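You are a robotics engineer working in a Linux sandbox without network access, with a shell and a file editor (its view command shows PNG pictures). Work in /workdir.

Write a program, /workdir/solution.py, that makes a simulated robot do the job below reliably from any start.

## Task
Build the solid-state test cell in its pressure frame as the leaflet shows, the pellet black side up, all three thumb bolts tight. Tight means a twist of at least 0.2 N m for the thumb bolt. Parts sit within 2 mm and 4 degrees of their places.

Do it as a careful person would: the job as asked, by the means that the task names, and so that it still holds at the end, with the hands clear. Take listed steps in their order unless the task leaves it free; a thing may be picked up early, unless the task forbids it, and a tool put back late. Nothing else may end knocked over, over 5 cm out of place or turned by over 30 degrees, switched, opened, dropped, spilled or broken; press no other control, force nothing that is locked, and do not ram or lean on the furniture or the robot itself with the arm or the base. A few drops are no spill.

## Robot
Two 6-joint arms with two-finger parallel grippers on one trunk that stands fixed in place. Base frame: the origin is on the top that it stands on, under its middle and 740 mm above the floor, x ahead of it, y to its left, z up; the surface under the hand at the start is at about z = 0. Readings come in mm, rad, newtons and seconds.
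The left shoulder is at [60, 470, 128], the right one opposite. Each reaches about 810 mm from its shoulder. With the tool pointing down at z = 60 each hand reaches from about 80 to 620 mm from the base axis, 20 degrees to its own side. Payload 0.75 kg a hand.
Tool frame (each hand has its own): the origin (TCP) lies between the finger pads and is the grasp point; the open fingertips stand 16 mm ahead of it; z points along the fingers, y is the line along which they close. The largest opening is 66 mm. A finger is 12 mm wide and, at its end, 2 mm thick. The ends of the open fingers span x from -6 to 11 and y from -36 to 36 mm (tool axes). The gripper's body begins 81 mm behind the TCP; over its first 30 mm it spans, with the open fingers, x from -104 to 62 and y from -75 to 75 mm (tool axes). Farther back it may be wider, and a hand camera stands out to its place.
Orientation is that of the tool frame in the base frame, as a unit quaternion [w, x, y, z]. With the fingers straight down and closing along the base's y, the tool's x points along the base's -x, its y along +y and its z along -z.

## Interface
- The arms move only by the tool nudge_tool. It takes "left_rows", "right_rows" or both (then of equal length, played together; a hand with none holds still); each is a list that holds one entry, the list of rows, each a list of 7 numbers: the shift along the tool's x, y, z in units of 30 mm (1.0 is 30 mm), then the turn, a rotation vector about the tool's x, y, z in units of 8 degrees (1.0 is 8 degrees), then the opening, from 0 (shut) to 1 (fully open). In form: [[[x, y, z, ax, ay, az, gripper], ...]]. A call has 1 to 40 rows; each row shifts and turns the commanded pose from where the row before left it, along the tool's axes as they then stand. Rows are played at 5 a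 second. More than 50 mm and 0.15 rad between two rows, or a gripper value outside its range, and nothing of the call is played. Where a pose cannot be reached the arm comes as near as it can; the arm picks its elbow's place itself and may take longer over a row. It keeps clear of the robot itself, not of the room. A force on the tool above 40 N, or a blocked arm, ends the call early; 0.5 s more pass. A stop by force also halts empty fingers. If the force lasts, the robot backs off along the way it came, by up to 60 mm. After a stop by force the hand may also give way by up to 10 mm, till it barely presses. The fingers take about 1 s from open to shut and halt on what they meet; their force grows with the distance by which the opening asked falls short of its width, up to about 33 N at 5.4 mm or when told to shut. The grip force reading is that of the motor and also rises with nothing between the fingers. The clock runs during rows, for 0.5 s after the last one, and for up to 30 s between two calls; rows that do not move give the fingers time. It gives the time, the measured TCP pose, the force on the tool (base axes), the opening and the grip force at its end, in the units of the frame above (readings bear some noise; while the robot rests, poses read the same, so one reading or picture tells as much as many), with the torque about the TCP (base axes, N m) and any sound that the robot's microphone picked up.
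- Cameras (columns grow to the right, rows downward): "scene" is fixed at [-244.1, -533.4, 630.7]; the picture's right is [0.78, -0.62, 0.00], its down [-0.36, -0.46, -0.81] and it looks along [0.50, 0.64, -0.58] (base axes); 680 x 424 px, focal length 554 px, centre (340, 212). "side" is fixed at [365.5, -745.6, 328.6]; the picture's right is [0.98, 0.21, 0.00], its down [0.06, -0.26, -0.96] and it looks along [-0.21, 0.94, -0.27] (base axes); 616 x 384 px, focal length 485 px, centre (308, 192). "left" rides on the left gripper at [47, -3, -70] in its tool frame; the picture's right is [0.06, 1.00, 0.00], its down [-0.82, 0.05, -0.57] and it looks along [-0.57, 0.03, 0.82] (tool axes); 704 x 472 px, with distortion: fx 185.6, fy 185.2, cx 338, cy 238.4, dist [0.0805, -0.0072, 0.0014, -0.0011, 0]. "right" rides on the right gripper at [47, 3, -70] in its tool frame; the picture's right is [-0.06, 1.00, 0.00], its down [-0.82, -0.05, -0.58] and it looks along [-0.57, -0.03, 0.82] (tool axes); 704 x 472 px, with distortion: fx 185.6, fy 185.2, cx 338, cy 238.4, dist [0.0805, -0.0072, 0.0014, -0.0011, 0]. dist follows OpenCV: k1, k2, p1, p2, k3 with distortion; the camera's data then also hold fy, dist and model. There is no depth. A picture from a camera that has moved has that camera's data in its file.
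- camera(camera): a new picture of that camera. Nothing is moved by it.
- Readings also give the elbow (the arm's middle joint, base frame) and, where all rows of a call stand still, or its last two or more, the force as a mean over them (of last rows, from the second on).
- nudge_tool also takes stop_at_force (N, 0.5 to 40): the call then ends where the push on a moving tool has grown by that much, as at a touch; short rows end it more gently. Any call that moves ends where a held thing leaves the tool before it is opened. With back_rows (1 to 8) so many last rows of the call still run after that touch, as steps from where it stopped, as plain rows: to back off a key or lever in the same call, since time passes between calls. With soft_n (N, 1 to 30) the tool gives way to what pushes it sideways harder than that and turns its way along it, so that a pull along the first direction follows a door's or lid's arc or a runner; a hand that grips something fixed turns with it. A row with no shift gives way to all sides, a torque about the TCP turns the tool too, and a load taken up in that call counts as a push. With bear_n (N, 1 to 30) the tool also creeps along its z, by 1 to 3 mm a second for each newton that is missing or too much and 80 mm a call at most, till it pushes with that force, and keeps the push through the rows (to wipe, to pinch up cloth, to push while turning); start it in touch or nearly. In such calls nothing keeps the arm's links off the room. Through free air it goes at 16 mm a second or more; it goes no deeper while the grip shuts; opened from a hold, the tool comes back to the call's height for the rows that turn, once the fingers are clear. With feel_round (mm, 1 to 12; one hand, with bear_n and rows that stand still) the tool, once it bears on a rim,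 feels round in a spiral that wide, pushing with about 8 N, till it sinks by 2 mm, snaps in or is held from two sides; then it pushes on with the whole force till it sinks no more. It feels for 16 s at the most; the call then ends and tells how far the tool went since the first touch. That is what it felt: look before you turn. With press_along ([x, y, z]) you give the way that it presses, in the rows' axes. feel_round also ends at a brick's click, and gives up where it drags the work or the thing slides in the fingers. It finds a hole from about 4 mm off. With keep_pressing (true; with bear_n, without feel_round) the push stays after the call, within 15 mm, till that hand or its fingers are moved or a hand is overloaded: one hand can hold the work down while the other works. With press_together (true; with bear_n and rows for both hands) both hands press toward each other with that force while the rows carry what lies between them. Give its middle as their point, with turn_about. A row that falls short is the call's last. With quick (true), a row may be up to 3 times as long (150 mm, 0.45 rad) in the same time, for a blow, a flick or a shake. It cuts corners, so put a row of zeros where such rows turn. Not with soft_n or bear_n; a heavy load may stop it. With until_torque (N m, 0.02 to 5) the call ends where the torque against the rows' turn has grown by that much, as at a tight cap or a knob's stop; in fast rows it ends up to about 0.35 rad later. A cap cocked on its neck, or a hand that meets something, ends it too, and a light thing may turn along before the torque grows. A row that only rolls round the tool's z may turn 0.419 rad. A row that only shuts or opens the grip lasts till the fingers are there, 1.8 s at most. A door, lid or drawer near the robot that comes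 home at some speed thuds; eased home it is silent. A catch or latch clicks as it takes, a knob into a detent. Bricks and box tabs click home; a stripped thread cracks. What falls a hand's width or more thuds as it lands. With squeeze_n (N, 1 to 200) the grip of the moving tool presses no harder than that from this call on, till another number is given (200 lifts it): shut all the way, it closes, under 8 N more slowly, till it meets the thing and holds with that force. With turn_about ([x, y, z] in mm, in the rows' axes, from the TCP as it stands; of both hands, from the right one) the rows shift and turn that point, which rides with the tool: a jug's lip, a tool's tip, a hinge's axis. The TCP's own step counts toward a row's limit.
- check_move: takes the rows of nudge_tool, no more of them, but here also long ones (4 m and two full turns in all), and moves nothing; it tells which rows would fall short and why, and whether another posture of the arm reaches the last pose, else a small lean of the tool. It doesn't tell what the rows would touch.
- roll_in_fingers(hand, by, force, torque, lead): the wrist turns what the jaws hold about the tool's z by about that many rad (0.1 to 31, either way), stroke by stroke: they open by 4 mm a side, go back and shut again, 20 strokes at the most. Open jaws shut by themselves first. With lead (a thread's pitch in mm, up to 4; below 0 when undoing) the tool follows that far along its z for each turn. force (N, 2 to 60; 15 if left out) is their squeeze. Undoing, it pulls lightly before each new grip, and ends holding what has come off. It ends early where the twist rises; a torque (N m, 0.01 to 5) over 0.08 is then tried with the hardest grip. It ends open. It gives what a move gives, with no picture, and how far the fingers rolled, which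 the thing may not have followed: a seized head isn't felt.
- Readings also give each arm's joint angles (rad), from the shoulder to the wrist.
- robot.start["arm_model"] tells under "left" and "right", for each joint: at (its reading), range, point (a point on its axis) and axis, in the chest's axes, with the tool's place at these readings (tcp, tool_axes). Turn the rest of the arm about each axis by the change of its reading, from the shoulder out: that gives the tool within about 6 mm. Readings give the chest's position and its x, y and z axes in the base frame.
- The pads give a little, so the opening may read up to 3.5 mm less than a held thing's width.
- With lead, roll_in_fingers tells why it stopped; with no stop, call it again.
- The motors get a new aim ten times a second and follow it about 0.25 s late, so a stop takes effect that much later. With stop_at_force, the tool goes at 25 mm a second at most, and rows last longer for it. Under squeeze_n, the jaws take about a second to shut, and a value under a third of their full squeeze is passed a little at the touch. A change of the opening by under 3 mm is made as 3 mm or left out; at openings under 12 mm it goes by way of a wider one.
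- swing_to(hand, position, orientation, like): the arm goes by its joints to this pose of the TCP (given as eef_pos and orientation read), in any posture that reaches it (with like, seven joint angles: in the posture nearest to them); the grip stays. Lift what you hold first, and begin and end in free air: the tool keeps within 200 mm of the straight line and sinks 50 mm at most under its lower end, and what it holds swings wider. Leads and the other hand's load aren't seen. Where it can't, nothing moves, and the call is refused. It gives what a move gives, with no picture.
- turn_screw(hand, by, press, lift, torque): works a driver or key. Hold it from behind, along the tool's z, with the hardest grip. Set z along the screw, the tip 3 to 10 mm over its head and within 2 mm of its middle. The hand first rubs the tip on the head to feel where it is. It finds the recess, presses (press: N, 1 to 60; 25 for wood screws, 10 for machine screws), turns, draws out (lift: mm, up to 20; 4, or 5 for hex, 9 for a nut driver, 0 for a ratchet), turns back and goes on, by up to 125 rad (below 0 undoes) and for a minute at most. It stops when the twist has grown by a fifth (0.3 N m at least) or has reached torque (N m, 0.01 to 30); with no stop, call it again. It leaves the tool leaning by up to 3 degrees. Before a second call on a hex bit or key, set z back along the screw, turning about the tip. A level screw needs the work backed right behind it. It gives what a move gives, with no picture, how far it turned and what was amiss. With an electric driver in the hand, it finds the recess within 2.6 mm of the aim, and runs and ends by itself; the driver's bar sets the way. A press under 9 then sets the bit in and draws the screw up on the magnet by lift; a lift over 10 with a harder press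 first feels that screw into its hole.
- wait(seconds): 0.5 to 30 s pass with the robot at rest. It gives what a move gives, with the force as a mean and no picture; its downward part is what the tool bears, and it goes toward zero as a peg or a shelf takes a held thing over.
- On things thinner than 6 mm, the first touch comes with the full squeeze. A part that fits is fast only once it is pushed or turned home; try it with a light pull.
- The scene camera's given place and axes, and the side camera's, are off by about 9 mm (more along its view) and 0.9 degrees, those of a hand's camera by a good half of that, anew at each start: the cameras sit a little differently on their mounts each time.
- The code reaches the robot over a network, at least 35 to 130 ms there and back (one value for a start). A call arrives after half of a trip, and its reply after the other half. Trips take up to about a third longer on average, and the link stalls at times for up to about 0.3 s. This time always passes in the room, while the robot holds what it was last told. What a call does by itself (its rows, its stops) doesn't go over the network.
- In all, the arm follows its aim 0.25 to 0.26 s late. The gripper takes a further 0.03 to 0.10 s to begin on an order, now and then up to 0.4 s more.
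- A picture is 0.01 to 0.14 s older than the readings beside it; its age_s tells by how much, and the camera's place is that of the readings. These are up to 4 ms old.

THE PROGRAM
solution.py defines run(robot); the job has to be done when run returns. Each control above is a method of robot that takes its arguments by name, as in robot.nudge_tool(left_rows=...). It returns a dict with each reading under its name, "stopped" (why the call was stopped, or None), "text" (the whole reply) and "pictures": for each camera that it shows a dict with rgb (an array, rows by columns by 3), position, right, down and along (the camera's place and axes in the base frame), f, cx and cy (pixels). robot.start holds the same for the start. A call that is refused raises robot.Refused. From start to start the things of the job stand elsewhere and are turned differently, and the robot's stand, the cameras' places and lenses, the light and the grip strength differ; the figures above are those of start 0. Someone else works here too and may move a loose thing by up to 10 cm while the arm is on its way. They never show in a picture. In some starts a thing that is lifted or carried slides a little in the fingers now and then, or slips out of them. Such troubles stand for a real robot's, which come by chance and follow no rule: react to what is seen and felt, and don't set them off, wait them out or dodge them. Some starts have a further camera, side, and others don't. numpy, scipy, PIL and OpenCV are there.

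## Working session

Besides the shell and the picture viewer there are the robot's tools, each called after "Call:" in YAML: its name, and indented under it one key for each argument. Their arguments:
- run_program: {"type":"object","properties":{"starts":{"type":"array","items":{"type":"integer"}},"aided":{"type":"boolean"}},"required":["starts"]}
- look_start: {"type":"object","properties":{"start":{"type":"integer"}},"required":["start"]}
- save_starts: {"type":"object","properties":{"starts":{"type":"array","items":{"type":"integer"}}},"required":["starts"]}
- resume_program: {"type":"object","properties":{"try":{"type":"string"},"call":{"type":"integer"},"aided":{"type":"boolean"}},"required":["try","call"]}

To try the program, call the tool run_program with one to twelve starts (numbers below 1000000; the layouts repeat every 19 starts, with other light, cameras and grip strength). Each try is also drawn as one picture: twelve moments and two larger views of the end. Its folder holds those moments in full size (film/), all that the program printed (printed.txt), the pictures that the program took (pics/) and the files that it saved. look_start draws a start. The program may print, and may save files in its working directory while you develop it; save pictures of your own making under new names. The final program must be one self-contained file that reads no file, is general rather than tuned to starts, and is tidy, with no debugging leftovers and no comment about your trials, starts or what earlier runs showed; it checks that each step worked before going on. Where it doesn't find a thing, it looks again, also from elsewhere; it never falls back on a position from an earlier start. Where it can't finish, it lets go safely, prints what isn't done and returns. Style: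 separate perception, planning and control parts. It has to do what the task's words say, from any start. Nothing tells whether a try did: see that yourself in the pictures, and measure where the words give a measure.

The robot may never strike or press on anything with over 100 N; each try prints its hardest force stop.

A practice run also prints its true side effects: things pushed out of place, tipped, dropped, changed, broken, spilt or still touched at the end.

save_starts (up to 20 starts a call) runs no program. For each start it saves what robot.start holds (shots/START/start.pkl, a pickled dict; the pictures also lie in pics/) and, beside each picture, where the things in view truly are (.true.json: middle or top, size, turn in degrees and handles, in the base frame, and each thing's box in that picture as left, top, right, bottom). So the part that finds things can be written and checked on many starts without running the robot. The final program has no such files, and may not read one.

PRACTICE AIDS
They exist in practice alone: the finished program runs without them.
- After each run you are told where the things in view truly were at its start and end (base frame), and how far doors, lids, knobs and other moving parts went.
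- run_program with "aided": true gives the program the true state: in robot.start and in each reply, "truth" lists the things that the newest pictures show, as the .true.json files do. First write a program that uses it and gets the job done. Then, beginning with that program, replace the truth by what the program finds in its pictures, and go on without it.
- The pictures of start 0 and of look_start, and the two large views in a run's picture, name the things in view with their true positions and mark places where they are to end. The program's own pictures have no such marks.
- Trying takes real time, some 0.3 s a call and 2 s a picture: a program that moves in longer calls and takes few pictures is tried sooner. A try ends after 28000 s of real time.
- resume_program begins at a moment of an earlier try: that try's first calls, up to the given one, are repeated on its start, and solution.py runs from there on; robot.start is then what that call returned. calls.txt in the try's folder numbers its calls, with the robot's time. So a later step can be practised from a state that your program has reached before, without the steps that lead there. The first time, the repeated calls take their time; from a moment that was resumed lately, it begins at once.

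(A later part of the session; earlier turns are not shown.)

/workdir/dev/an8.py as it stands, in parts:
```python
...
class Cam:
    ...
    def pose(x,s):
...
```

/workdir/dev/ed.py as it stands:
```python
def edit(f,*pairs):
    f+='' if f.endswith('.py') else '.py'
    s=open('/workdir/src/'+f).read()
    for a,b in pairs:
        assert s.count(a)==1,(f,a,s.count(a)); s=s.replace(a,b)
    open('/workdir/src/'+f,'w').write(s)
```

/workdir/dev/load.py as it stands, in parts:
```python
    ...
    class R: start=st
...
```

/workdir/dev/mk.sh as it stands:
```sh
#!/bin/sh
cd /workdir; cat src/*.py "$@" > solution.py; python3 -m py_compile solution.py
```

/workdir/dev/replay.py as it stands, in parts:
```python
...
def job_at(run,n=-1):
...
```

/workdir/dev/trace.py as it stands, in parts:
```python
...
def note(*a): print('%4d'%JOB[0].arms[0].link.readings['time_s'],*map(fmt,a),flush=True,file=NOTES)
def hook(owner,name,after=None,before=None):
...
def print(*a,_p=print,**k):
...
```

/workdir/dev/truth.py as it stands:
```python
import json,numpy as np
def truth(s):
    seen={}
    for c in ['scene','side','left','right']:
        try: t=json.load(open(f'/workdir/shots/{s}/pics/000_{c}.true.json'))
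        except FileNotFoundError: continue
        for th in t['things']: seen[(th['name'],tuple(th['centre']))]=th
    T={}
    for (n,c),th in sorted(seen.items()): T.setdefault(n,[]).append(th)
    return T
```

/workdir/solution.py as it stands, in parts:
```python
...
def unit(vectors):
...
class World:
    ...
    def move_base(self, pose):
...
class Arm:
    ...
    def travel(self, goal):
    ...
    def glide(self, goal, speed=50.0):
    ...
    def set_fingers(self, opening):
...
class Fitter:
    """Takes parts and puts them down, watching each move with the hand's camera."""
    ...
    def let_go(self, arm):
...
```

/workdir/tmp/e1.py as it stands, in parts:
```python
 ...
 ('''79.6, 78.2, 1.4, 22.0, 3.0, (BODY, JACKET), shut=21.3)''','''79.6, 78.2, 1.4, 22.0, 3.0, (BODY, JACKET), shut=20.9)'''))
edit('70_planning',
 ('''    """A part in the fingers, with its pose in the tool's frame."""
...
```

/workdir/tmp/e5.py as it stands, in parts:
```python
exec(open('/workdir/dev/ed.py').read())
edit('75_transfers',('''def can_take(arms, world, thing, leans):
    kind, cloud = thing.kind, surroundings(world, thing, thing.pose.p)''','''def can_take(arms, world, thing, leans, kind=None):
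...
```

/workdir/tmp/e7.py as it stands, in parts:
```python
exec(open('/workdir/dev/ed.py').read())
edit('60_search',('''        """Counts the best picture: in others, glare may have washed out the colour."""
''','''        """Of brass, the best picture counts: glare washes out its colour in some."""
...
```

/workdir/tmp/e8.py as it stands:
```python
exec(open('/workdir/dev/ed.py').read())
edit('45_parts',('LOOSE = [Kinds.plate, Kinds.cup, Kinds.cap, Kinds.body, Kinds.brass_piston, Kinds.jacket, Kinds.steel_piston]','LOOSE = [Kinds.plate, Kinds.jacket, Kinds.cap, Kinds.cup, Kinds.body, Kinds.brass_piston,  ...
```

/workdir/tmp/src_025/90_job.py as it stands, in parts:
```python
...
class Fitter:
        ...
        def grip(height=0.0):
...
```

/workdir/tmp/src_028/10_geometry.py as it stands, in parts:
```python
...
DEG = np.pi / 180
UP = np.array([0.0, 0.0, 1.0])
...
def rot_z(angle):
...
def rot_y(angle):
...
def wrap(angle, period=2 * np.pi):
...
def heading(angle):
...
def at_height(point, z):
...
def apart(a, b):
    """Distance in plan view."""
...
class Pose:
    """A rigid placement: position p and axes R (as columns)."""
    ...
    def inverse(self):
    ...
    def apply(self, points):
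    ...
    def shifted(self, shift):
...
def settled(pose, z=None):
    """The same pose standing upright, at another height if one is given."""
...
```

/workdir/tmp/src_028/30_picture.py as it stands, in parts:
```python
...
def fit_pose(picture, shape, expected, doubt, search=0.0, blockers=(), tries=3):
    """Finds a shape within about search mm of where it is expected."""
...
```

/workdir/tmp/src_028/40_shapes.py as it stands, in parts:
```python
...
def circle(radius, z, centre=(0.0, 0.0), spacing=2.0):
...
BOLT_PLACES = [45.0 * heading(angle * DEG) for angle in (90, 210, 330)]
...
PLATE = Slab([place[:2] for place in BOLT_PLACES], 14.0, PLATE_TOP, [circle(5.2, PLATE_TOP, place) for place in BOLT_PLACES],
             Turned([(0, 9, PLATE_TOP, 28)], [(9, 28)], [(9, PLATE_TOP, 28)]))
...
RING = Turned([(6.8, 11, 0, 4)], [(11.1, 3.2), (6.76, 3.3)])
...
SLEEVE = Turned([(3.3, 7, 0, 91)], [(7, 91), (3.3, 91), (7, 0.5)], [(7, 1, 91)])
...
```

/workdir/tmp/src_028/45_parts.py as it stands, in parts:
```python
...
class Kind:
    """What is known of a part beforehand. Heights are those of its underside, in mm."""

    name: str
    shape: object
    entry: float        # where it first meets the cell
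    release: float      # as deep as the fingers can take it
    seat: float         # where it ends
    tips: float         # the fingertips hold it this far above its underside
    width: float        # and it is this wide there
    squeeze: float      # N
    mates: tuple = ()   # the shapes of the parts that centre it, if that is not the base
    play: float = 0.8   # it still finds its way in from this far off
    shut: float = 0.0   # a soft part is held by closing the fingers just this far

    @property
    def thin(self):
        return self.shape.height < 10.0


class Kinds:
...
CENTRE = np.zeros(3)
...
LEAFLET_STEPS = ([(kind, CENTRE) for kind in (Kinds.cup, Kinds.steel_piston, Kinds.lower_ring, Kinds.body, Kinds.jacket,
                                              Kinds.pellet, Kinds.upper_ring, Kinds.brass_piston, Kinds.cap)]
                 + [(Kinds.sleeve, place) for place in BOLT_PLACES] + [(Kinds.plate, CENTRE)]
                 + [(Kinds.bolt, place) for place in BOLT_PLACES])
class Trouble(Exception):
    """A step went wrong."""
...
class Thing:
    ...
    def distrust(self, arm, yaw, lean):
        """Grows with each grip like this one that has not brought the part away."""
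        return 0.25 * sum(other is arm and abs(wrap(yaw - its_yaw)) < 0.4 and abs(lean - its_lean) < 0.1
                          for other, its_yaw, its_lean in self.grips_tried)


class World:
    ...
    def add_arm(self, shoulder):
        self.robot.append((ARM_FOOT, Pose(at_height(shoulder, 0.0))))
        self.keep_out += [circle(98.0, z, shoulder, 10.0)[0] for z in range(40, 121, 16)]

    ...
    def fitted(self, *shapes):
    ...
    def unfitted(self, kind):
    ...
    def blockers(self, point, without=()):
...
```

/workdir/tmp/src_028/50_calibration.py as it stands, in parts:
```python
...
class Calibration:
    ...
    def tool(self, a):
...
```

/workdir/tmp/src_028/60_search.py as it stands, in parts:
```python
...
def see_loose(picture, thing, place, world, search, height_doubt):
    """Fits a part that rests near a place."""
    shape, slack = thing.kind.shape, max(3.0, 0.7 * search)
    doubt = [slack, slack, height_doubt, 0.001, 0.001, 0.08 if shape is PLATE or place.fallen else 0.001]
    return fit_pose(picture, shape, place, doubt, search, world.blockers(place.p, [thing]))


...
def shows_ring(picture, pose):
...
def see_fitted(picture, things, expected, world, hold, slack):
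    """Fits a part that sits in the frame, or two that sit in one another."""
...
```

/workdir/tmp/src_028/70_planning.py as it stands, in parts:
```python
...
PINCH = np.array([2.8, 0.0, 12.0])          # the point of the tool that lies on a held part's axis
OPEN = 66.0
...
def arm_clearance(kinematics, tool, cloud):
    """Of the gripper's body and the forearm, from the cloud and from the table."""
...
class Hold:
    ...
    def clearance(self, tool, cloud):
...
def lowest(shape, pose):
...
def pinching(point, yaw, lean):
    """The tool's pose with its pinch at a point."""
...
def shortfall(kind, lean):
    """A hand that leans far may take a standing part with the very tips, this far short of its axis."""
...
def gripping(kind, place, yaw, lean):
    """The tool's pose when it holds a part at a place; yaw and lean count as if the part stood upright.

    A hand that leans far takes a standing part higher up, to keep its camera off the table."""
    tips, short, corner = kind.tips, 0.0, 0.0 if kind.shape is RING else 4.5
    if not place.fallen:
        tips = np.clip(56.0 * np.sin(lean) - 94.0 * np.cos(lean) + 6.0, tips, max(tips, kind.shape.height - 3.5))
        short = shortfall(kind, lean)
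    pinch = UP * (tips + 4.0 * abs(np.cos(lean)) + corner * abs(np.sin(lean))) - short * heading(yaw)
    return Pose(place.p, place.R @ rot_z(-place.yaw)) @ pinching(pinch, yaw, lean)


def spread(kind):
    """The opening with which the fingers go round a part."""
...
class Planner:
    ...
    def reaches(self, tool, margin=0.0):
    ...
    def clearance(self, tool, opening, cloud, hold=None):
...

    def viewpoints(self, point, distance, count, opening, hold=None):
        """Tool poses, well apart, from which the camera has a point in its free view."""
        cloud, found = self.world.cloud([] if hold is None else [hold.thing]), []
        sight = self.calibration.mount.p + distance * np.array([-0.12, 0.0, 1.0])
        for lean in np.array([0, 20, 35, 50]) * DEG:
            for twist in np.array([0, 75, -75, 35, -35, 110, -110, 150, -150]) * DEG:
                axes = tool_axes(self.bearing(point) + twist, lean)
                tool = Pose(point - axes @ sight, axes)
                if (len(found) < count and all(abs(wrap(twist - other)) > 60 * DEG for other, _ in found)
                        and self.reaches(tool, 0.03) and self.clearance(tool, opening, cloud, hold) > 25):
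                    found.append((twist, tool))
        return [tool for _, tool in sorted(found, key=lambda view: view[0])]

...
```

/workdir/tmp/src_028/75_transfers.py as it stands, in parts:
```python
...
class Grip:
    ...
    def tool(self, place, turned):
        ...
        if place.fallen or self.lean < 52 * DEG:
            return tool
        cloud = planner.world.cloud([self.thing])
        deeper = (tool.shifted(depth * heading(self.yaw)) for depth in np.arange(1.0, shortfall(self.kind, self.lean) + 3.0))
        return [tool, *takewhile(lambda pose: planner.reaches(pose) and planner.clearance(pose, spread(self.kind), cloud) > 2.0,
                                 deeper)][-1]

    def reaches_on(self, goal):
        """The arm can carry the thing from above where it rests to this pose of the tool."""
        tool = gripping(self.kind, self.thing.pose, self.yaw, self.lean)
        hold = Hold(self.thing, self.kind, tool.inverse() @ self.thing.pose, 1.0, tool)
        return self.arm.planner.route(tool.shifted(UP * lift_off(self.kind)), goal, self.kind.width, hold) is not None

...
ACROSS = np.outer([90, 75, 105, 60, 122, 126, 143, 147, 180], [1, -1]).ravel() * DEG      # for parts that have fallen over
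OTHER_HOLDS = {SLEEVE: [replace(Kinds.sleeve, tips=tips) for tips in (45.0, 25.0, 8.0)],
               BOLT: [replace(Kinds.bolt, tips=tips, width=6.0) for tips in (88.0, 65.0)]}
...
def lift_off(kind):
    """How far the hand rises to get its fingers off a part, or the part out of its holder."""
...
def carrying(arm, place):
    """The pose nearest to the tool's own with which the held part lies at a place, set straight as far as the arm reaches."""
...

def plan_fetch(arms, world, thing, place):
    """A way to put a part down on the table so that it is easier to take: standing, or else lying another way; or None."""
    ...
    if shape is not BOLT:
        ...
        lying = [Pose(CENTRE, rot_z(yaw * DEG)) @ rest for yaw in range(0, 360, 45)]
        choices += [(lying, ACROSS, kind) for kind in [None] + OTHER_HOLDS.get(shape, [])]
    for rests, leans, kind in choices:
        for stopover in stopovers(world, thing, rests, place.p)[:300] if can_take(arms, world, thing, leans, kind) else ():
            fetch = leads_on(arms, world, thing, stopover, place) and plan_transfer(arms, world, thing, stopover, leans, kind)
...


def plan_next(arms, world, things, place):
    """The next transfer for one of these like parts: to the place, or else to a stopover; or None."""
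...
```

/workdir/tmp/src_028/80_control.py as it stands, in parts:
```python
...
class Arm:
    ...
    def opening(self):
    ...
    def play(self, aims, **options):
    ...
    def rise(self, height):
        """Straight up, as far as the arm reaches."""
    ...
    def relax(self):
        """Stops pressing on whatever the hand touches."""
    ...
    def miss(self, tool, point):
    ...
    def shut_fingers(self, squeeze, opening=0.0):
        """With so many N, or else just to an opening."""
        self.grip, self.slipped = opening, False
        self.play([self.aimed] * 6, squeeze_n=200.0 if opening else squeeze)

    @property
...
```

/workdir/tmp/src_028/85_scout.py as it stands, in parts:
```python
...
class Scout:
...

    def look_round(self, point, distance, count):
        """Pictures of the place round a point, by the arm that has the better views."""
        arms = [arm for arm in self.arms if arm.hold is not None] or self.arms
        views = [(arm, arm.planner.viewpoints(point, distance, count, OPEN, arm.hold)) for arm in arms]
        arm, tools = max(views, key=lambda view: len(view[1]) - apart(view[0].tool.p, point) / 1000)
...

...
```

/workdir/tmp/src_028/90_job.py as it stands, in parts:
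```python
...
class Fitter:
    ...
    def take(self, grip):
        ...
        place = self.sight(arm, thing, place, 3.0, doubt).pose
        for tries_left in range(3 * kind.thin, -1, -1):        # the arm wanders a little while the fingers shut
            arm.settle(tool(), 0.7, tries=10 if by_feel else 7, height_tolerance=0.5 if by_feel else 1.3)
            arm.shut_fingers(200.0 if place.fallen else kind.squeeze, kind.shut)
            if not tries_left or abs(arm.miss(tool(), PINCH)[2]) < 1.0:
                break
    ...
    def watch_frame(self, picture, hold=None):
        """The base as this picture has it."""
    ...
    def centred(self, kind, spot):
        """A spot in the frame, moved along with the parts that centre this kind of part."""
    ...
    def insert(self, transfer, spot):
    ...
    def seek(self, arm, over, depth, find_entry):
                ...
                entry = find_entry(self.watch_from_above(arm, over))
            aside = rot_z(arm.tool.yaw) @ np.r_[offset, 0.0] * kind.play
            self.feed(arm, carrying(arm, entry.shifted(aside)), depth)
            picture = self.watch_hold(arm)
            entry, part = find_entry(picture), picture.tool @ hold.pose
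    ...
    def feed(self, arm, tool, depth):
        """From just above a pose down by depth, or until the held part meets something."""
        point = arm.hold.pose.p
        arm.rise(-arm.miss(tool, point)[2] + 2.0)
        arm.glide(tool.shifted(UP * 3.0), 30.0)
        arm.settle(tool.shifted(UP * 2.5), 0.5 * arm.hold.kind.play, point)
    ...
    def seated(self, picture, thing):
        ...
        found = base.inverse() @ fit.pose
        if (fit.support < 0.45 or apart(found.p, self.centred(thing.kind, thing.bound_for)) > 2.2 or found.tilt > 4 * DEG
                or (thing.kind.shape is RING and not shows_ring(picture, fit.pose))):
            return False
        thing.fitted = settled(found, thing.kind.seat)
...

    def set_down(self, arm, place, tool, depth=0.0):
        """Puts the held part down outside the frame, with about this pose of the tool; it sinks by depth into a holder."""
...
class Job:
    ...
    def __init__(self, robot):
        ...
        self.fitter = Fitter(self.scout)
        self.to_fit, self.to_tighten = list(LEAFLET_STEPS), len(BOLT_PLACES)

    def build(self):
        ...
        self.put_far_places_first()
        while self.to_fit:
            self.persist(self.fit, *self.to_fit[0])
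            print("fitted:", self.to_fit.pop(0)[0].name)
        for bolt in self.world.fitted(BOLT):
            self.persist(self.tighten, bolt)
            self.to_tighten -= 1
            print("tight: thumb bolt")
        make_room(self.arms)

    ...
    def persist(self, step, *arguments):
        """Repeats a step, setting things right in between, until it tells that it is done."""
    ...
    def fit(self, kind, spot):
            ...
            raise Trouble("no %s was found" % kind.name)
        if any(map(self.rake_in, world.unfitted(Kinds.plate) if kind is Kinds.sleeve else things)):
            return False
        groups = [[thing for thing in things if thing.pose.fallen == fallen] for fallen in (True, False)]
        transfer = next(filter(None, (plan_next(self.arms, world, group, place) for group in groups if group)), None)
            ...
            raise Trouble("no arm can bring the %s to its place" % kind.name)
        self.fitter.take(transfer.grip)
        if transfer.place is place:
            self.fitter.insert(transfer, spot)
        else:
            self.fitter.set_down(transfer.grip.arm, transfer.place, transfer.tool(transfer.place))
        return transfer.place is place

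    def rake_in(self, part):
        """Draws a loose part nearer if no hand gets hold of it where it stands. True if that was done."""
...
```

```bash
cd /workdir; cat > tmp/e29.py <<'EOF'
exec(open('/workdir/dev/ed.py').read())
# A
edit('80_control',('''        """With so many N, or else just to an opening."""
        self.grip, self.slipped = opening, False
        self.play([self.aimed] * 6, squeeze_n=200.0 if opening else squeeze)
''','''        """With so many N, or else just to an opening. A part that gets away meanwhile counts as slipped."""
        self.grip, self.slipped = opening, False
        try:
            self.play([self.aimed] * 6, squeeze_n=200.0 if opening else squeeze)
        except Trouble:
            if not self.slipped:
                raise
            self.relax()
'''))
edit('90_job',('range(3 * kind.thin, -1, -1):        #','range(5 * kind.thin, -1, -1):        #'),
 ('''            if not tries_left or abs(arm.miss(tool(), PINCH)[2]) < 1.0:''','''            if not tries_left or (abs(arm.miss(tool(), PINCH)[2]) < 1.0 and not arm.slipped):'''))
# B
edit('45_parts',('''    shut: float = 0.0   # a soft part is held by closing the fingers just this far
''','''    shut: float = 0.0   # a soft part is held by closing the fingers just this far
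    askew: float = 0.0  # the hand is turned by this much from the axis of a lying part
'''),
 ('''        return 0.25 * sum(other is arm and abs(wrap(yaw - its_yaw)) < 0.4 and abs(lean - its_lean) < 0.1
                          for other, its_yaw, its_lean in self.grips_tried)''',
  '''        return 0.25 * sum(other is arm and abs(wrap(yaw - its_yaw)) < 0.4 and abs(lean - its_lean) < 0.1
                          for other, its_yaw, its_lean in self.grips_tried) ** 2'''),
 ('''        self.keep_out += [circle(98.0, z, shoulder, 10.0)[0] for z in range(40, 121, 16)]''',
  '''        self.keep_out += [circle(98.0 if z < 120 else 101.0, z, shoulder, 10.0)[0] for z in range(40, 153, 16)]'''))
edit('70_planning',('''    A hand that leans far takes a standing part higher up, to keep its camera off the table."""
''','''    A hand that leans far takes a standing part higher up, to keep its camera off the table."""
    if kind.askew:
        axes = rot_z(place.yaw + kind.askew)
        points = place.apply(kind.shape.surface) @ axes
        middle = axes @ (points.min(axis=0) + points.max(axis=0)) / 2
        return pinching(at_height(middle, points[:, 2].min() + 5.5 + 4.5 * abs(np.sin(lean))), place.yaw + kind.askew, lean)
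'''))
edit('75_transfers',('''def plan_fetch(arms, world, thing, place):''','''def askew_holds(thing):
    """A stubby part that lies on its side may also be held across its other widths."""
    points = thing.pose.apply(thing.kind.shape.surface)
    for askew in np.array([90, -90, 60, -60, 120, -120, 30, -30, 150, -150]) * DEG:
        width = np.ptp(points @ heading(thing.pose.yaw + askew + 90 * DEG))
        if thing.kind.shape.height < 40.0 and width < 50.0:
            yield replace(thing.kind, askew=askew, width=width)


def plan_fetch(arms, world, thing, place):'''),
 ('''        choices += [(lying, ACROSS, kind) for kind in [None] + OTHER_HOLDS.get(shape, [])]
''','''        choices += [(lying, ACROSS, kind) for kind in [None] + OTHER_HOLDS.get(shape, [])]
        choices += [(lying, np.array([0, 20, -20, 40]) * DEG, kind) for kind in askew_holds(thing)]
'''),
# E
 ('''        deeper = (tool.shifted(depth * heading(self.yaw)) for depth in np.arange(1.0, shortfall(self.kind, self.lean) + 3.0))
        return [tool, *takewhile(lambda pose: planner.reaches(pose) and planner.clearance(pose, spread(self.kind), cloud) > 2.0,
                                 deeper)][-1]
''','''        deeper = (tool.shifted(depth * heading(self.yaw)) for depth in np.arange(1.0, shortfall(self.kind, self.lean) + 3.0))

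        def has_room(pose):
            return planner.clearance(pose, spread(self.kind), cloud) > 2.0 and all(
                planner.reaches(end, 0.006) and arm_clearance(planner.kinematics, end, cloud) > 5.0
                for end in (pose, pose.shifted(UP * lift_off(self.kind))))

        return [tool, *takewhile(has_room, deeper)][-1]
'''))
# C, D
edit('90_job',('''            aside = rot_z(arm.tool.yaw) @ np.r_[offset, 0.0] * kind.play
            self.feed(arm, carrying(arm, entry.shifted(aside)), depth)
''','''            tool = carrying(arm, entry.shifted(rot_z(arm.tool.yaw) @ np.r_[offset, 0.0] * kind.play))
            if (entry.inverse() @ tool @ hold.pose).tilt > (5.0 if kind is Kinds.bolt else 2.5) * DEG:
                raise Trouble("the %s hangs askew in the fingers" % kind.name)
            self.feed(arm, tool, depth)
'''),
 ('''        point = arm.hold.pose.p
        arm.rise(-arm.miss(tool, point)[2] + 2.0)
''','''        point = arm.hold.pose.p
        arm.rise(tool.apply(point)[2] + 2.0 - lowest(arm.hold.kind.shape, arm.tool @ arm.hold.pose))
'''),
 ('''        if (fit.support < 0.45 or apart(found.p, self.centred(thing.kind, thing.bound_for)) > 2.2 or found.tilt > 4 * DEG
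                or (thing.kind.shape is RING and not shows_ring(picture, fit.pose))):
''','''        if (fit.support < 0.45 or apart(found.p, self.centred(thing.kind, thing.bound_for)) > 1.4 + thing.kind.play
                or found.tilt > 4 * DEG or (thing.kind.shape is RING and not shows_ring(picture, fit.pose))):
'''),
 ('''    def set_down(self, arm, place, tool, depth=0.0):''','''    def missing_sleeves(self):
        """The fitted sleeves that views from the side show to be gone."""
        world, supports = self.world, {sleeve: [] for sleeve in self.world.fitted(SLEEVE)}
        for picture in self.scout.look_round(at_height(world.base.p, 60.0), 210.0, 3, (35, 50)):
            base = self.watch_frame(picture)
            for sleeve, found in supports.items():
                fit = see_fitted(picture, [sleeve], base @ sleeve.fitted, world, None, 2.0)
                found += [fit.support] * (fit.points >= 25)
        return [sleeve for sleeve, found in supports.items() if max(found, default=1.0) < 0.4]

    def set_down(self, arm, place, tool, depth=0.0):'''),
 ('''        while self.to_fit:
            self.persist(self.fit, *self.to_fit[0])
            print("fitted:", self.to_fit.pop(0)[0].name)
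''','''        while self.to_fit:
            kind, spot = self.to_fit[0]
            self.persist(self.fit, kind, spot)
            del self.to_fit[0]
            print("fitted:", kind.name)
            if kind is Kinds.plate:
                self.persist(self.review_sleeves)
'''),
 ('''    def rake_in(self, part):''','''    def review_sleeves(self):
        """If the plate has swept a sleeve off, both count as not fitted."""
        gone = self.fitter.missing_sleeves()
        if gone:
            self.to_fit[:0] = [(Kinds.sleeve, sleeve.bound_for) for sleeve in gone] + [(Kinds.plate, CENTRE)]
            self.setbacks += 1
            for thing in gone + self.world.fitted(PLATE):
                thing.fitted = thing.bound_for = None
        return True

    def take_off(self, plate):
        """Puts the plate back on the table, to get at the sleeves."""
        fetch = plan_fetch(self.arms, self.world, plate, self.world.base @ Pose(UP * Kinds.plate.seat))
        if fetch is None or self.setbacks > 2:
            raise Trouble("a spacer sleeve has fallen from under the plate")
        self.carry_aside(fetch)

    def carry_aside(self, transfer):
        self.fitter.take(transfer.grip)
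        self.fitter.set_down(transfer.grip.arm, transfer.place, transfer.tool(transfer.place))

    def rake_in(self, part):'''),
 ('''        if any(map(self.rake_in, world.unfitted(Kinds.plate) if kind is Kinds.sleeve else things)):
            return False
''','''        for part in world.unfitted(Kinds.plate) if kind is Kinds.sleeve else things:
            if kind is Kinds.sleeve and part.pose.p[2] > Kinds.cap.seat:
                return self.take_off(part)
            if self.rake_in(part):
                return False
'''),
 ('''        self.fitter.take(transfer.grip)
        if transfer.place is place:
            self.fitter.insert(transfer, spot)
        else:
            self.fitter.set_down(transfer.grip.arm, transfer.place, transfer.tool(transfer.place))
        return transfer.place is place
''','''        if transfer.place is not place:
            return self.carry_aside(transfer)
        self.fitter.take(transfer.grip)
        self.fitter.insert(transfer, spot)
        return True
'''),
 ('''        self.to_fit, self.to_tighten = list(LEAFLET_STEPS), len(BOLT_PLACES)''','''        self.to_fit, self.to_tighten, self.setbacks = list(LEAFLET_STEPS), len(BOLT_PLACES), 0'''))
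edit('70_planning',('''    def viewpoints(self, point, distance, count, opening, hold=None):''','''    def viewpoints(self, point, distance, count, leans, hold=None):'''),
 ('''        for lean in np.array([0, 20, 35, 50]) * DEG:
            for twist''','''        for lean in np.array(leans) * DEG:
            for twist'''),
 ('''self.reaches(tool, 0.03) and self.clearance(tool, opening, cloud, hold) > 25):''','''self.reaches(tool, 0.03) and self.clearance(tool, OPEN, cloud, hold) > 25):'''))
edit('85_scout',('''    def look_round(self, point, distance, count):''','''    def look_round(self, point, distance, count, leans=(0, 20, 35, 50)):'''),
 ('''arm.planner.viewpoints(point, distance, count, OPEN, arm.hold))''','''arm.planner.viewpoints(point, distance, count, leans, arm.hold))'''))
# F
edit('60_search',('''    """Fits a part that rests near a place."""
    shape, slack = thing.kind.shape, max(3.0, 0.7 * search)
    doubt = [slack, slack, height_doubt, 0.001, 0.001, 0.08 if shape is PLATE or place.fallen else 0.001]
    return fit_pose(picture, shape, place, doubt, search, world.blockers(place.p, [thing]))
''','''    """Fits a part that rests near a place. A tall one may lean a little in its holder; it is known by its top."""
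    shape, slack = thing.kind.shape, max(3.0, 0.7 * search)
    tall = shape.height > 4 * shape.radius and not place.fallen
    lean, turn = 0.008 if tall else 0.001, 0.08 if shape is PLATE or place.fallen else 0.001
    fit = fit_pose(picture, shape, place, [slack, slack, height_doubt, lean, lean, turn], search, world.blockers(place.p, [thing]))
    if tall:
        fit.pose = settled(fit.pose).shifted(shape.height * (fit.pose.R[:, 2] - UP))
    return fit
'''))
EOF
python3 tmp/e29.py && sh dev/mk.sh dev/trace.py && cat dev/load.py && grep -n "viewpoints" src/*.py dev/*.py | head
```

```text
import glob,pickle,sys
for f in sorted(glob.glob('/workdir/src/*.py')): exec(compile(open(f).read(),f,'exec'))
np.set_printoptions(linewidth=220,suppress=True,precision=2)
def old_pictures(run):
    """pictures of the early data runs with nominal poses"""
    L=pickle.load(open(f'/workdir/runs/{run}/log.pkl','rb')); st=L[0]['r']; last=st; out=[]
    K={h:Kinematics(st['arm_model'][h],np.array([0,0,128.])) for h in('left','right')}
    rd=lambda r,h:np.array(r[h+'_joint angles'])[JOINTS]*K[h].signs
    M={h:Pose(st[h+'_eef_pos'],Rotation.from_quat(np.roll(st[h+'_orientation'],-1)).as_matrix()).inverse()@camera_pose(st['pictures'][h]) for h in K}
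    for e in L:
        if 'left_eef_pos' in e['r']: last=e['r']
        if e['call']=='camera' and e['kw']['camera'] in K:
            h=e['kw']['camera']; a=rd(last,h)
            p=Picture(e['r']['pictures'][h],a,K[h].forward(a),M[h],last[h+'_opening']); p.h=h; p.tag=e['tag']; p.truth=e['r'].get('truth'); out.append(p)
    return out,K,M,st
def sheet(ims,cols,name):
    ims=list(ims)
    while len(ims)%cols: ims.append(ims[0]*0)
    cv2.imwrite(name,np.vstack([np.hstack(ims[i:i+cols]) for i in range(0,len(ims),cols)]))
def crop(pic,pts,size=300,half=None,extra=(),centre=None):
    uv=pic.project(pts); c=(uv.min(0)+uv.max(0))/2 if centre is None else centre; half=half or np.ptp(uv,axis=0).max()/2+8; k=size/(2*half)
    A=np.array([[k,0,size/2-k*c[0]],[0,k,size/2-k*c[1]]]); im=cv2.warpAffine(np.ascontiguousarray(pic.rgb[:,:,::-1]),A,(size,size),flags=cv2.INTER_CUBIC)
    for col,P in[((0,0,255),pts)]+list(extra):
        if len(P):
            for u in pic.project(P)@A[:,:2].T+A[:,2]: cv2.circle(im,(int(u[0]*4),int(u[1]*4)),4,col,-1,cv2.LINE_AA,2)
    return im

def old_calibrated(st_,fingers=True):
    P,K,M,st=old_pictures(f'011_start{st_}'); C={h:Calibration(K[h],M[h]) for h in K}
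    t=[t for t in st['truth'] if t['name']=='pressure frame base'][0]; base=Pose(at_height(t['centre'],0),rot_z(t['yaw']*DEG))
    def update():
        for p in P: p.tool=C[p.h].tool(p.angles); p.mount=C[p.h].mount; p.mask_fingers()
    if fingers:
        for h in K:
            for p in [p for p in P if p.h==h and p.tag=='survey'][:2]:
                f=find_fingertips(p)
                if f.support>.6: C[h].note_fingers(p,f)
        base=calibrate(list(C.values()),base)
    update()
    for search,doubt in((35,[15]*3+[.05]*3),(4,[3]*3+[.02]*3)):
        for h in K: C[h].base_sightings=[]
        for p in P:
            f=fit_pose(p,BASE,base,doubt,search); p.basefit=f
            if f.support*f.points>(100 if search>10 else 70) and f.support>.75: C[p.h].note_base(p,f)
        base=calibrate(list(C.values()),base); update()
    return P,C,base,st
def calibrated_pictures():
    D=pickle.load(open('/workdir/tmp/cal.pkl','rb'))
    for s,(P,base,truth) in D.items():
        for p in P: p.start=s; p.base=base; yield p
def revive(p):
    q=Picture(dict(rgb=p.rgb,f=p.focal[0],fy=p.focal[1],cx=p.centre[0],cy=p.centre[1],dist=p.distortion),p.angles,p.tool,p.mount,p.opening); q.mask_fingers()
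    for k in('tag','truth','h','start','base'): setattr(q,k,getattr(p,k,None))
    return q

import os
def run_pictures(run,pick=lambda e:True):
    """pictures of a logged run, with the poses believed at the time"""
    L=pickle.load(open(f'/workdir/runs/{run}/log.pkl','rb')); L=L[0] if isinstance(L,tuple) else L
    files=sorted((f for f in glob.glob(f'/workdir/runs/{run}/pics/*.png') if not os.path.basename(f).startswith('000')),key=lambda f:int(os.path.basename(f).split('_')[0]))
    for e in L:
        if not pick(e): continue
        f,c,d=e['lens']; p=Picture(dict(rgb=cv2.imread(files[e['n']-1])[:,:,::-1].copy(),f=f[0],fy=f[1],cx=c[0],cy=c[1],dist=d),e['angles'],Pose(*e['tool']),Pose(*e['mount']),e['opening'])
        p.mask_fingers(); p.e=e; p.tag=e['tag']; p.base=e['base'] and Pose(*e['base']); p.h=e['side']; yield p
def zoom(p,point,half=45,size=300,label=None,pts=()):
    c=p.project(np.array(point,float)); k=size/(2*half); A=np.array([[-k,0,size/2+k*c[0]],[0,-k,size/2+k*c[1]]])
    im=cv2.warpAffine(np.ascontiguousarray(p.rgb[:,:,::-1]),A,(size,size),flags=cv2.INTER_CUBIC)
    if len(pts):
        for u in p.project(pts)@A[:,:2].T+A[:,2]: cv2.circle(im,(int(u[0]*4),int(u[1]*4)),4,(0,0,255),-1,cv2.LINE_AA,2)
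    cv2.putText(im,label or p.tag,(3,12),0,.45,(0,255,255),1); return im

def survey_set(run,calibrated=True):
    """survey pictures with the run's final calibration recovered from its logged base pictures"""
    s=int(run.split('start')[1]); st=pickle.load(open(f'/workdir/shots/{s if s<38 else s%19}/start.pkl','rb'))
    class R: start=st
    W=World(); L=Link(R); A={h:Arm(L,h,W) for h in('left','right')}
    P=list(run_pictures(run,lambda e:e['tag'] in('survey','fingers','base')))
    for h in A: A[h].calibration.nominal_mount=[p for p in P if p.h==h][0].mount
    for p in P: p.arm=A[p.h]
    def update():
        for p in P: p.tool=p.arm.calibration.tool(p.angles); p.mount=p.arm.calibration.mount; p.mask_fingers()
    update()
    for p in P:
        if p.tag=='fingers':
            f=find_fingertips(p)
            if f.support>.6: p.arm.calibration.note_fingers(p,f)
    C=[a.calibration for a in A.values()]; base=calibrate(C,P[0].base); update()
    if calibrated:
        for search,doubt in((35,[15]*3+[.05]*3),(4,[3]*3+[.02]*3)):
            for c in C: c.base_sightings=[]
            for p in P:
                if p.tag=='base' or calibrated=='all':
                    f=fit_pose(p,BASE,base,doubt,search)
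                    if f.support*f.points>70 and f.support>.7: p.arm.calibration.note_base(p,f)
            base=calibrate(C,base); update()
    return P,A,base
src/70_planning.py:230:    def viewpoints(self, point, distance, count, leans, hold=None):
src/85_scout.py:114:        views = [(arm, arm.planner.viewpoints(point, distance, count, leans, arm.hold)) for arm in arms]
```

```bash
cd /workdir; cat > tmp/e29b.py <<'EOF'
exec(open('/workdir/dev/ed.py').read())
edit('90_job',('''        for part in world.unfitted(Kinds.plate) if kind is Kinds.sleeve else things:
            if kind is Kinds.sleeve and part.pose.p[2] > Kinds.cap.seat:
                return self.take_off(part)
            if self.rake_in(part):
                return False
''','''        plates = world.unfitted(Kinds.plate) if kind is Kinds.sleeve else []        # raking it in takes a spare sleeve
        if any(map(self.take_off, plates)) or any(map(self.rake_in, plates + things)):
            return False
'''),
('''        if transfer.place is not place:
            return self.carry_aside(transfer)
''','''        if transfer.place is not place:
            self.carry_aside(transfer)
            return False
'''),
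('''        """Puts the plate back on the table, to get at the sleeves."""
''','''        """Puts the plate back on the table if it lies on the cell. True if that was done."""
        if plate.pose.p[2] < Kinds.cap.seat:
            return False
'''),
('''        self.carry_aside(fetch)
''','''        self.carry_aside(fetch)
        return True
'''))
EOF
python3 tmp/e29b.py && sh dev/mk.sh dev/trace.py
(python3 dev/plancheck.py 0 1 2 3 4 5 6 7 8 9 > tmp/pc_a.txt 2>&1 &) ; timeout 560 python3 dev/plancheck.py 10 11 12 13 14 15 16 17 18 > tmp/pc_b.txt 2>&1; sleep 5; cat tmp/pc_a.txt tmp/pc_b.txt
```

```text
0 - cup:l0 pist:l0 ring:l0 Fl40> body:l-12 jack:r16 pell:l0 ring:l0 pist:l0 cap:r16 slee:l0 slee:r8 slee:l12 plat:r20 bolt:l4 bolt:l16 bolt:r30 Tl0/180 Tl0/180 Tl0/180 46s
1 - cup:r-4 pist:l-4 ring:l-4 body:l-4 Fl35> jack:l16 pell:l-4 ring:l-4 pist:l-4 cap:r0 slee:r8 slee:r0 slee:r0 Fr40> plat:r16 bolt:r-4 bolt:r0 bolt:r0 Tr0/180 Tr0/180 Tr15/130 16s
2 - cup:l0 pist:l0 ring:l0 Fl30> body:l-12 jack:l0 pell:l0 ring:l0 pist:r0 cap:r0 slee:r12 slee:r0 slee:r0 Fr35> plat:r-12 bolt:r16 bolt:r16 bolt:r0 Tr0/180 Tl0/180 Tl0/180 53s
3 - cup:l0 pist:l0 ring:l0 body:l0 jack:l0 pell:l0 ring:l0 pist:l0 cap:r0 slee:r4 slee:r0 slee:r0 plat:r-8 bolt:r12 bolt:r16 bolt:r0 Tl0/180 Tl0/180 Tl0/180 29s
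4 - cup:l4 pist:l4 ring:r0 Fl54> body:l12 jack:l20 pell:l8 ring:l8 pist:l8 cap:r0 RAKEr(60,35,45,yaw158) slee:r0 slee:r0 slee:r0 Fr58> plat:r-12 bolt:r0 bolt:r0 bolt:r0 Tr0/180 Tr0/180 Tr0/180 20s
5 - cup:l0 pist:l0 ring:l0 Fr30> body:r-12 jack:r0 pell:l0 ring:l0 pist:l0 cap:r0 slee:r0 slee:r0 slee:r0 plat:r0 bolt:r16 bolt:r0 bolt:r0 Tr0/180 Tl0/180 Tl0/180 25s
6 - cup:l0 pist:l-8 ring:l0 body:l20 jack:l0 pell:l0 ring:l0 pist:l-8 cap:r0 slee:r0 slee:r0 slee:r0 plat:r-20 bolt:r8 bolt:r8 bolt:r0 Tl0/180 Tl0/180 Tr0/180 17s
7 - cup:l0 pist:l-20 ring:l0 body:l0 jack:r0 pell:l0 ring:l0 pist:l0 cap:r0 slee:r12 slee:r0 slee:r0 plat:r0 bolt:r25 bolt:r4 bolt:r20 Tl0/180 Tl0/180 Tl0/180 82s
8 - cup:l-4 Fl35> pist:l-12 ring:l-4 body:l-4 jack:l-4 pell:l-4 ring:l-4 pist:l-4 cap:r-16 slee:l16 slee:r20 slee:r25 plat:r-16 bolt:l25 bolt:r30 bolt:r20 Tl20/110 Tl20/110 Tl0/180 34s
9 - RAKEr(78,45,60,yaw158) Fr58> cup:r-12 Fl48> pist:r16 ring:r4 body:l20 jack:r0 Fl0> pell:r12 ring:r16 pist:l20 cap:r0 slee:r0 slee:r16 slee:r0 Fr45> plat:r-4 bolt:r0 bolt:r16 bolt:r0 Tr0/180 Tr20/90 Tr0/180 27s
10 - cup:r-4 pist:l0 ring:l0 Fr30> body:r-12 jack:r0 pell:l4 ring:l4 pist:l4 cap:r20 slee:r8 slee:r0 slee:r0 plat:r0 bolt:r25 bolt:r20 bolt:r4 Tr0/180 Tl0/180 Tr0/180 33s
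11 - cup:l-20 pist:l-8 ring:r0 body:l8 Fl67> jack:l-12 pell:l-8 ring:l-8 pist:l-12 cap:l25 slee:r0 slee:r-8 slee:r0 Fr58> plat:r0 bolt:r0 bolt:r-8 bolt:r0 Tl0/180 Tr0/180 Tr15/90 26s
12 - Fl58> cup:l-8 pist:r-20 ring:l-8 body:l-20 jack:l8 pell:l-8 ring:l-8 pist:l-8 cap:r20 slee:l16 slee:l20 slee:r8 plat:r20 bolt:l16 bolt:r25 bolt:r20 Tl15/110 Tl0/180 Tl30/100 31s
13 - cup:l0 Fl35> pist:l-8 ring:l0 body:l0 jack:l0 pell:l0 ring:l0 pist:l0 cap:l25 slee:r0 slee:r-4 slee:r0 plat:r0 bolt:r0 bolt:r-4 bolt:r0 Tr0/180 Tl0/180 Tr8/130 10s
14 - cup:l0 pist:l20 ring:l0 body:l0 jack:l16 pell:l0 ring:l0 pist:l0 cap:r0 slee:r8 slee:r0 slee:r0 Fr40> plat:r-12 bolt:r25 bolt:r4 bolt:r8 Tr0/180 Tl0/180 Tl0/180 30s
15 - cup:l-16 Fl58> pist:l-12 ring:l0 body:l0 jack:l0 pell:l0 ring:l0 pist:l0 cap:r4 slee:r25 slee:r8 slee:r0 plat:r12 bolt:r30 bolt:r25 bolt:r8 Tl0/180 Tl0/180 Tl0/180 174s
16 - cup:l0 pist:l0 ring:l0 body:l0 jack:l20 pell:l0 ring:l0 pist:l0 cap:r20 slee:l35 slee:l45 slee:r8 plat:l8 bolt:r35 bolt:r40 bolt:r25 Tl0/180 Tl0/180 Tl0/180 24s
17 - cup:l-8 pist:r-8 ring:l-8 body:l-16 jack:l-8 pell:l-8 ring:l-8 pist:r8 cap:r-8 slee:r-20 slee:r0 slee:r12 Fr58> plat:r-12 bolt:r20 bolt:r4 bolt:r-4 Tl25/90 Tr15/130 Tl0/180 20s
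18 - cup:l0 pist:l0 ring:l0 body:l8 jack:l4 pell:l4 ring:l4 pist:r0 cap:r0 slee:r0 slee:r0 slee:r0 plat:r8 bolt:r8 bolt:r12 bolt:r0 Tr0/180 Tr0/180 Tl0/180 10s
```

```bash
cd /workdir; cat > tmp/b1.py <<'EOF'
exec(open('/workdir/dev/replay.py').read())
for run in ('028_start82','028_start110'):
    j=job_at(run); w=j.world; th=[t for t in w.things if t.kind is Kinds.brass_piston][0]; t0=time.time()
    place=w.base@Pose(UP*th.kind.seat); print(run,th.pose.p,th.pose.tilt/DEG,th.pose.yaw/DEG)
    for i in range(4):
        t=plan_next(j.arms,w,[th],place)
        if t is None: print(' none',time.time()-t0); break
        g=t.grip; print('  ',g.arm.side,g.kind.askew/DEG,g.kind.width,g.lean/DEG,t.place.p,t.place.tilt/DEG,t.place.yaw/DEG,'%.0fs'%(time.time()-t0))
        if t.place is place: break
        th.pose=t.place
EOF
(timeout 550 python3 dev/fallplan.py brass_piston 6 15 11 12 > tmp/fp.txt 2>&1 &); timeout 500 python3 tmp/b1.py; sleep 60; cat tmp/fp.txt
```

```text
028_start82 [170.94 353.4    0.  ] 0.015687230914892356 3.722634009581641e-07
   left 0.0 32.0 -4.0 [235.92 -24.11  71.  ] 0.0 -87.15361987060454 1s
028_start110 [165.11 349.18   0.  ] 0.007189763279869356 -1.075613287018489e-05
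   left 0.0 32.0 -4.0 [234.92  58.08  71.  ] 0.0 -91.2878713026766 1s
6 [169. 357.] 51:DLLLLDDD 90:ULLLLLUU 180:L 36s
```

```bash
cd /workdir; grep -h "found brass" runs/028_start82/notes.txt runs/028_start110/notes.txt | cut -c1-200 | sed -n '1p;$p'; grep -h "found brass" runs/028_start82/notes.txt | tail -1; sleep 120; cat tmp/fp.txt
```

```text
 672 found brass piston [170.36, 354.81, 5.1] tilt 51.63 yaw -132.49 middle [164.01, 347.87, 12.54] near [172.38, 353.44, 52.28]
 634 found brass piston [163.72, 349.55, 5.1] tilt 51.63 yaw -137.95 middle [156.73, 343.24, 12.54] near [164.98, 349.45, 51.31]
 672 found brass piston [170.36, 354.81, 5.1] tilt 51.63 yaw -132.49 middle [164.01, 347.87, 12.54] near [172.38, 353.44, 52.28]
6 [169. 357.] 51:DLLLLDDD 90:ULLLLLUU 180:L 36s
15 [166. 346.] 51:DLLLLUDD 90:ULLLLLUU 180:L 33s
```

```bash
cd /workdir; cat > tmp/b1.py <<'EOF'
exec(open('/workdir/dev/replay.py').read())
for run,p,yaw in (('028_start82',[170.36, 354.81, 5.1],-132.49),('028_start110',[163.72, 349.55, 5.1],-137.95)):
    j=job_at(run); w=j.world; th=[t for t in w.things if t.kind is Kinds.brass_piston][0]; t0=time.time()
    th.pose=Pose(p,rot_z(yaw*DEG)@rot_y(51.63*DEG))
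    place=w.base@Pose(UP*th.kind.seat); print(run,th.pose.p,th.pose.tilt/DEG,th.pose.yaw/DEG)
    for i in range(4):
        t=plan_next(j.arms,w,[th],place)
        if t is None: print(' none',time.time()-t0); break
        g=t.grip; print('  ',g.arm.side,g.kind.askew/DEG,g.kind.width,g.lean/DEG,t.place.p,t.place.tilt/DEG,t.place.yaw/DEG,'%.0fs'%(time.time()-t0),flush=True)
        if t.place is place: break
        th.pose=t.place
EOF
timeout 400 python3 tmp/b1.py; cat tmp/fp.txt
```

```text
028_start82 [170.36 354.81   5.1 ] 51.629999999999995 -132.49
   left 90.0 32.78303644030592 -20.0 [189.41 325.     5.1 ] 51.63251461513846 180.0 3s
   left 0.0 32.0 54.0 [155. 325.   0.] 0.0 180.0 5s
   left 0.0 32.0 0.0 [235.92 -24.11  71.  ] 0.0 -87.15361987060454 7s
028_start110 [163.72 349.55   5.1 ] 51.629999999999995 -137.95
   left 90.0 32.78303644030592 -20.0 [189.41 325.     5.1 ] 51.63251461513846 180.0 10s
   left 0.0 32.0 48.0 [155. 325.   0.] 0.0 180.0 13s
   left 0.0 32.0 0.0 [234.92  58.08  71.  ] 0.0 -91.2878713026766 15s
6 [169. 357.] 51:DLLLLDDD 90:ULLLLLUU 180:L 36s
15 [166. 346.] 51:DLLLLUDD 90:ULLLLLUU 180:L 33s
```

```bash
cd /workdir; cat > tmp/lay.py <<'EOF'
exec(open('/workdir/dev/load.py').read()); exec(open('/workdir/dev/truth.py').read())
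for s in range(19): print(s,[np.round(truth(q)['pressure frame base'][0]['centre'][:2]).tolist() for q in (s,s+19)])
EOF
python3 tmp/lay.py; cat tmp/fp.txt
```

```text
0 [[244.0, 105.0], [244.0, 105.0]]
1 [[186.0, -66.0], [186.0, -66.0]]
2 [[210.0, 23.0], [210.0, 23.0]]
3 [[225.0, 6.0], [225.0, 6.0]]
4 [[210.0, -86.0], [210.0, -86.0]]
5 [[272.0, -32.0], [272.0, -32.0]]
6 [[234.0, -20.0], [234.0, -20.0]]
7 [[284.0, 17.0], [284.0, 17.0]]
8 [[146.0, 86.0], [146.0, 86.0]]
9 [[154.0, -108.0], [154.0, -108.0]]
10 [[341.0, -12.0], [341.0, -12.0]]
11 [[177.0, -76.0], [177.0, -76.0]]
12 [[140.0, 78.0], [140.0, 78.0]]
13 [[199.0, -55.0], [199.0, -55.0]]
14 [[296.0, 0.0], [296.0, 0.0]]
15 [[233.0, 55.0], [233.0, 55.0]]
16 [[262.0, 109.0], [262.0, 109.0]]
17 [[159.0, -12.0], [159.0, -12.0]]
18 [[289.0, -37.0], [289.0, -37.0]]
6 [169. 357.] 51:DLLLLDDD 90:ULLLLLUU 180:L 36s
15 [166. 346.] 51:DLLLLUDD 90:ULLLLLUU 180:L 33s
```

```bash
cd /workdir; cat > dev/t2.py <<'EOF'

def near_base(*places): return any(apart(JOB[0].world.base.p,p)<9 for p in places)
DONE=set(); _insert=Fitter.insert
def insert(f,transfer,spot):
    arm,thing=transfer.grip.arm,transfer.grip.thing
    if thing.kind is Kinds.brass_piston and 'b' not in DONE and near_base((234,-20),(233,55)):
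        DONE.add('b'); note('FORCED DROP'); arm.set_fingers(arm.opening+12); arm.slipped=True; raise Trouble('forced drop')
    if thing.kind is Kinds.sleeve and 's' not in DONE and len(f.world.fitted(SLEEVE))==2 and near_base((244,105),(225,6)):
        DONE.add('s'); note('FORCED SLEEVE'); arm.travel(transfer.tool(f.world.base@Pose(at_height(spot,39.0))))
        arm.glide(arm.tool.shifted(f.world.base.R@unit(spot)*(22.0/np.abs(unit(spot)).max()+8)))
        f.let_go(arm); thing.bound_for=spot; thing.fitted=Pose(at_height(spot,15.5)); f.world.move_base(f.world.base); return
    _insert(f,transfer,spot)
Fitter.insert=insert
hook(Fitter,'missing_sleeves',lambda r,b,f:note('MISSING SLEEVES',len(r)),lambda f:note('REVIEW'))
EOF
sh dev/mk.sh dev/trace.py dev/t2.py; cp -r src tmp/src_029; python3 - <<'EOF'
import re
s=open('/workdir/solution.py').read(); print(len(s.split('\n')))
exec(s); print('ok')
EOF
rm -f notes.txt; cat dev/stats.py
```

```text
2684
ok
import glob,re,sys
# per start: feeds per take, with the end of the last feed and troubles
for f in sorted(glob.glob('/workdir/runs/%s*/notes.txt'%sys.argv[1]),key=lambda f:int(f.split('start')[1].split('/')[0])):
    out=[]; t=0
    for l in open(f):
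        t=l.split()[0] if l.split() else t
        if ' TAKE ' in l:
            w=l.split('TAKE')[1].split('[')[0].split(); name={'steel piston':'stp','brass piston':'brs','lower seal ring':'r1','upper seal ring':'r2'}.get(' '.join(w[:-2]),w[-3][:3]); out.append([name+w[-2][0].upper()+w[-1]+':',0,''])
        elif not out: continue
        elif ' feed ' in l: out[-1][1]+=1
        elif 'RECOVER' in l: out[-1][2]+='!'
        elif 'SEAT' in l and 'False' in l: out[-1][2]+='?'
        elif 'TIGHTEN' in l: w=l.split(); out.append(['T%s%d/%d:'%(w[2][0].upper(),float(w[3]),float(w[4])),0,''])
        elif ' torque ' in l and 'STOP' not in l: out[-1][1]+=1
        elif 'GIVE UP' in l: out.append(['GIVEUP(%s)'%l.split('GIVE UP')[1].strip()[:60],0,''])
    s=' '.join('%s%s%s'%tuple(o) for o in out)
    print(f.split('/')[3][4:],'t=%s'%t,s[:700])
```

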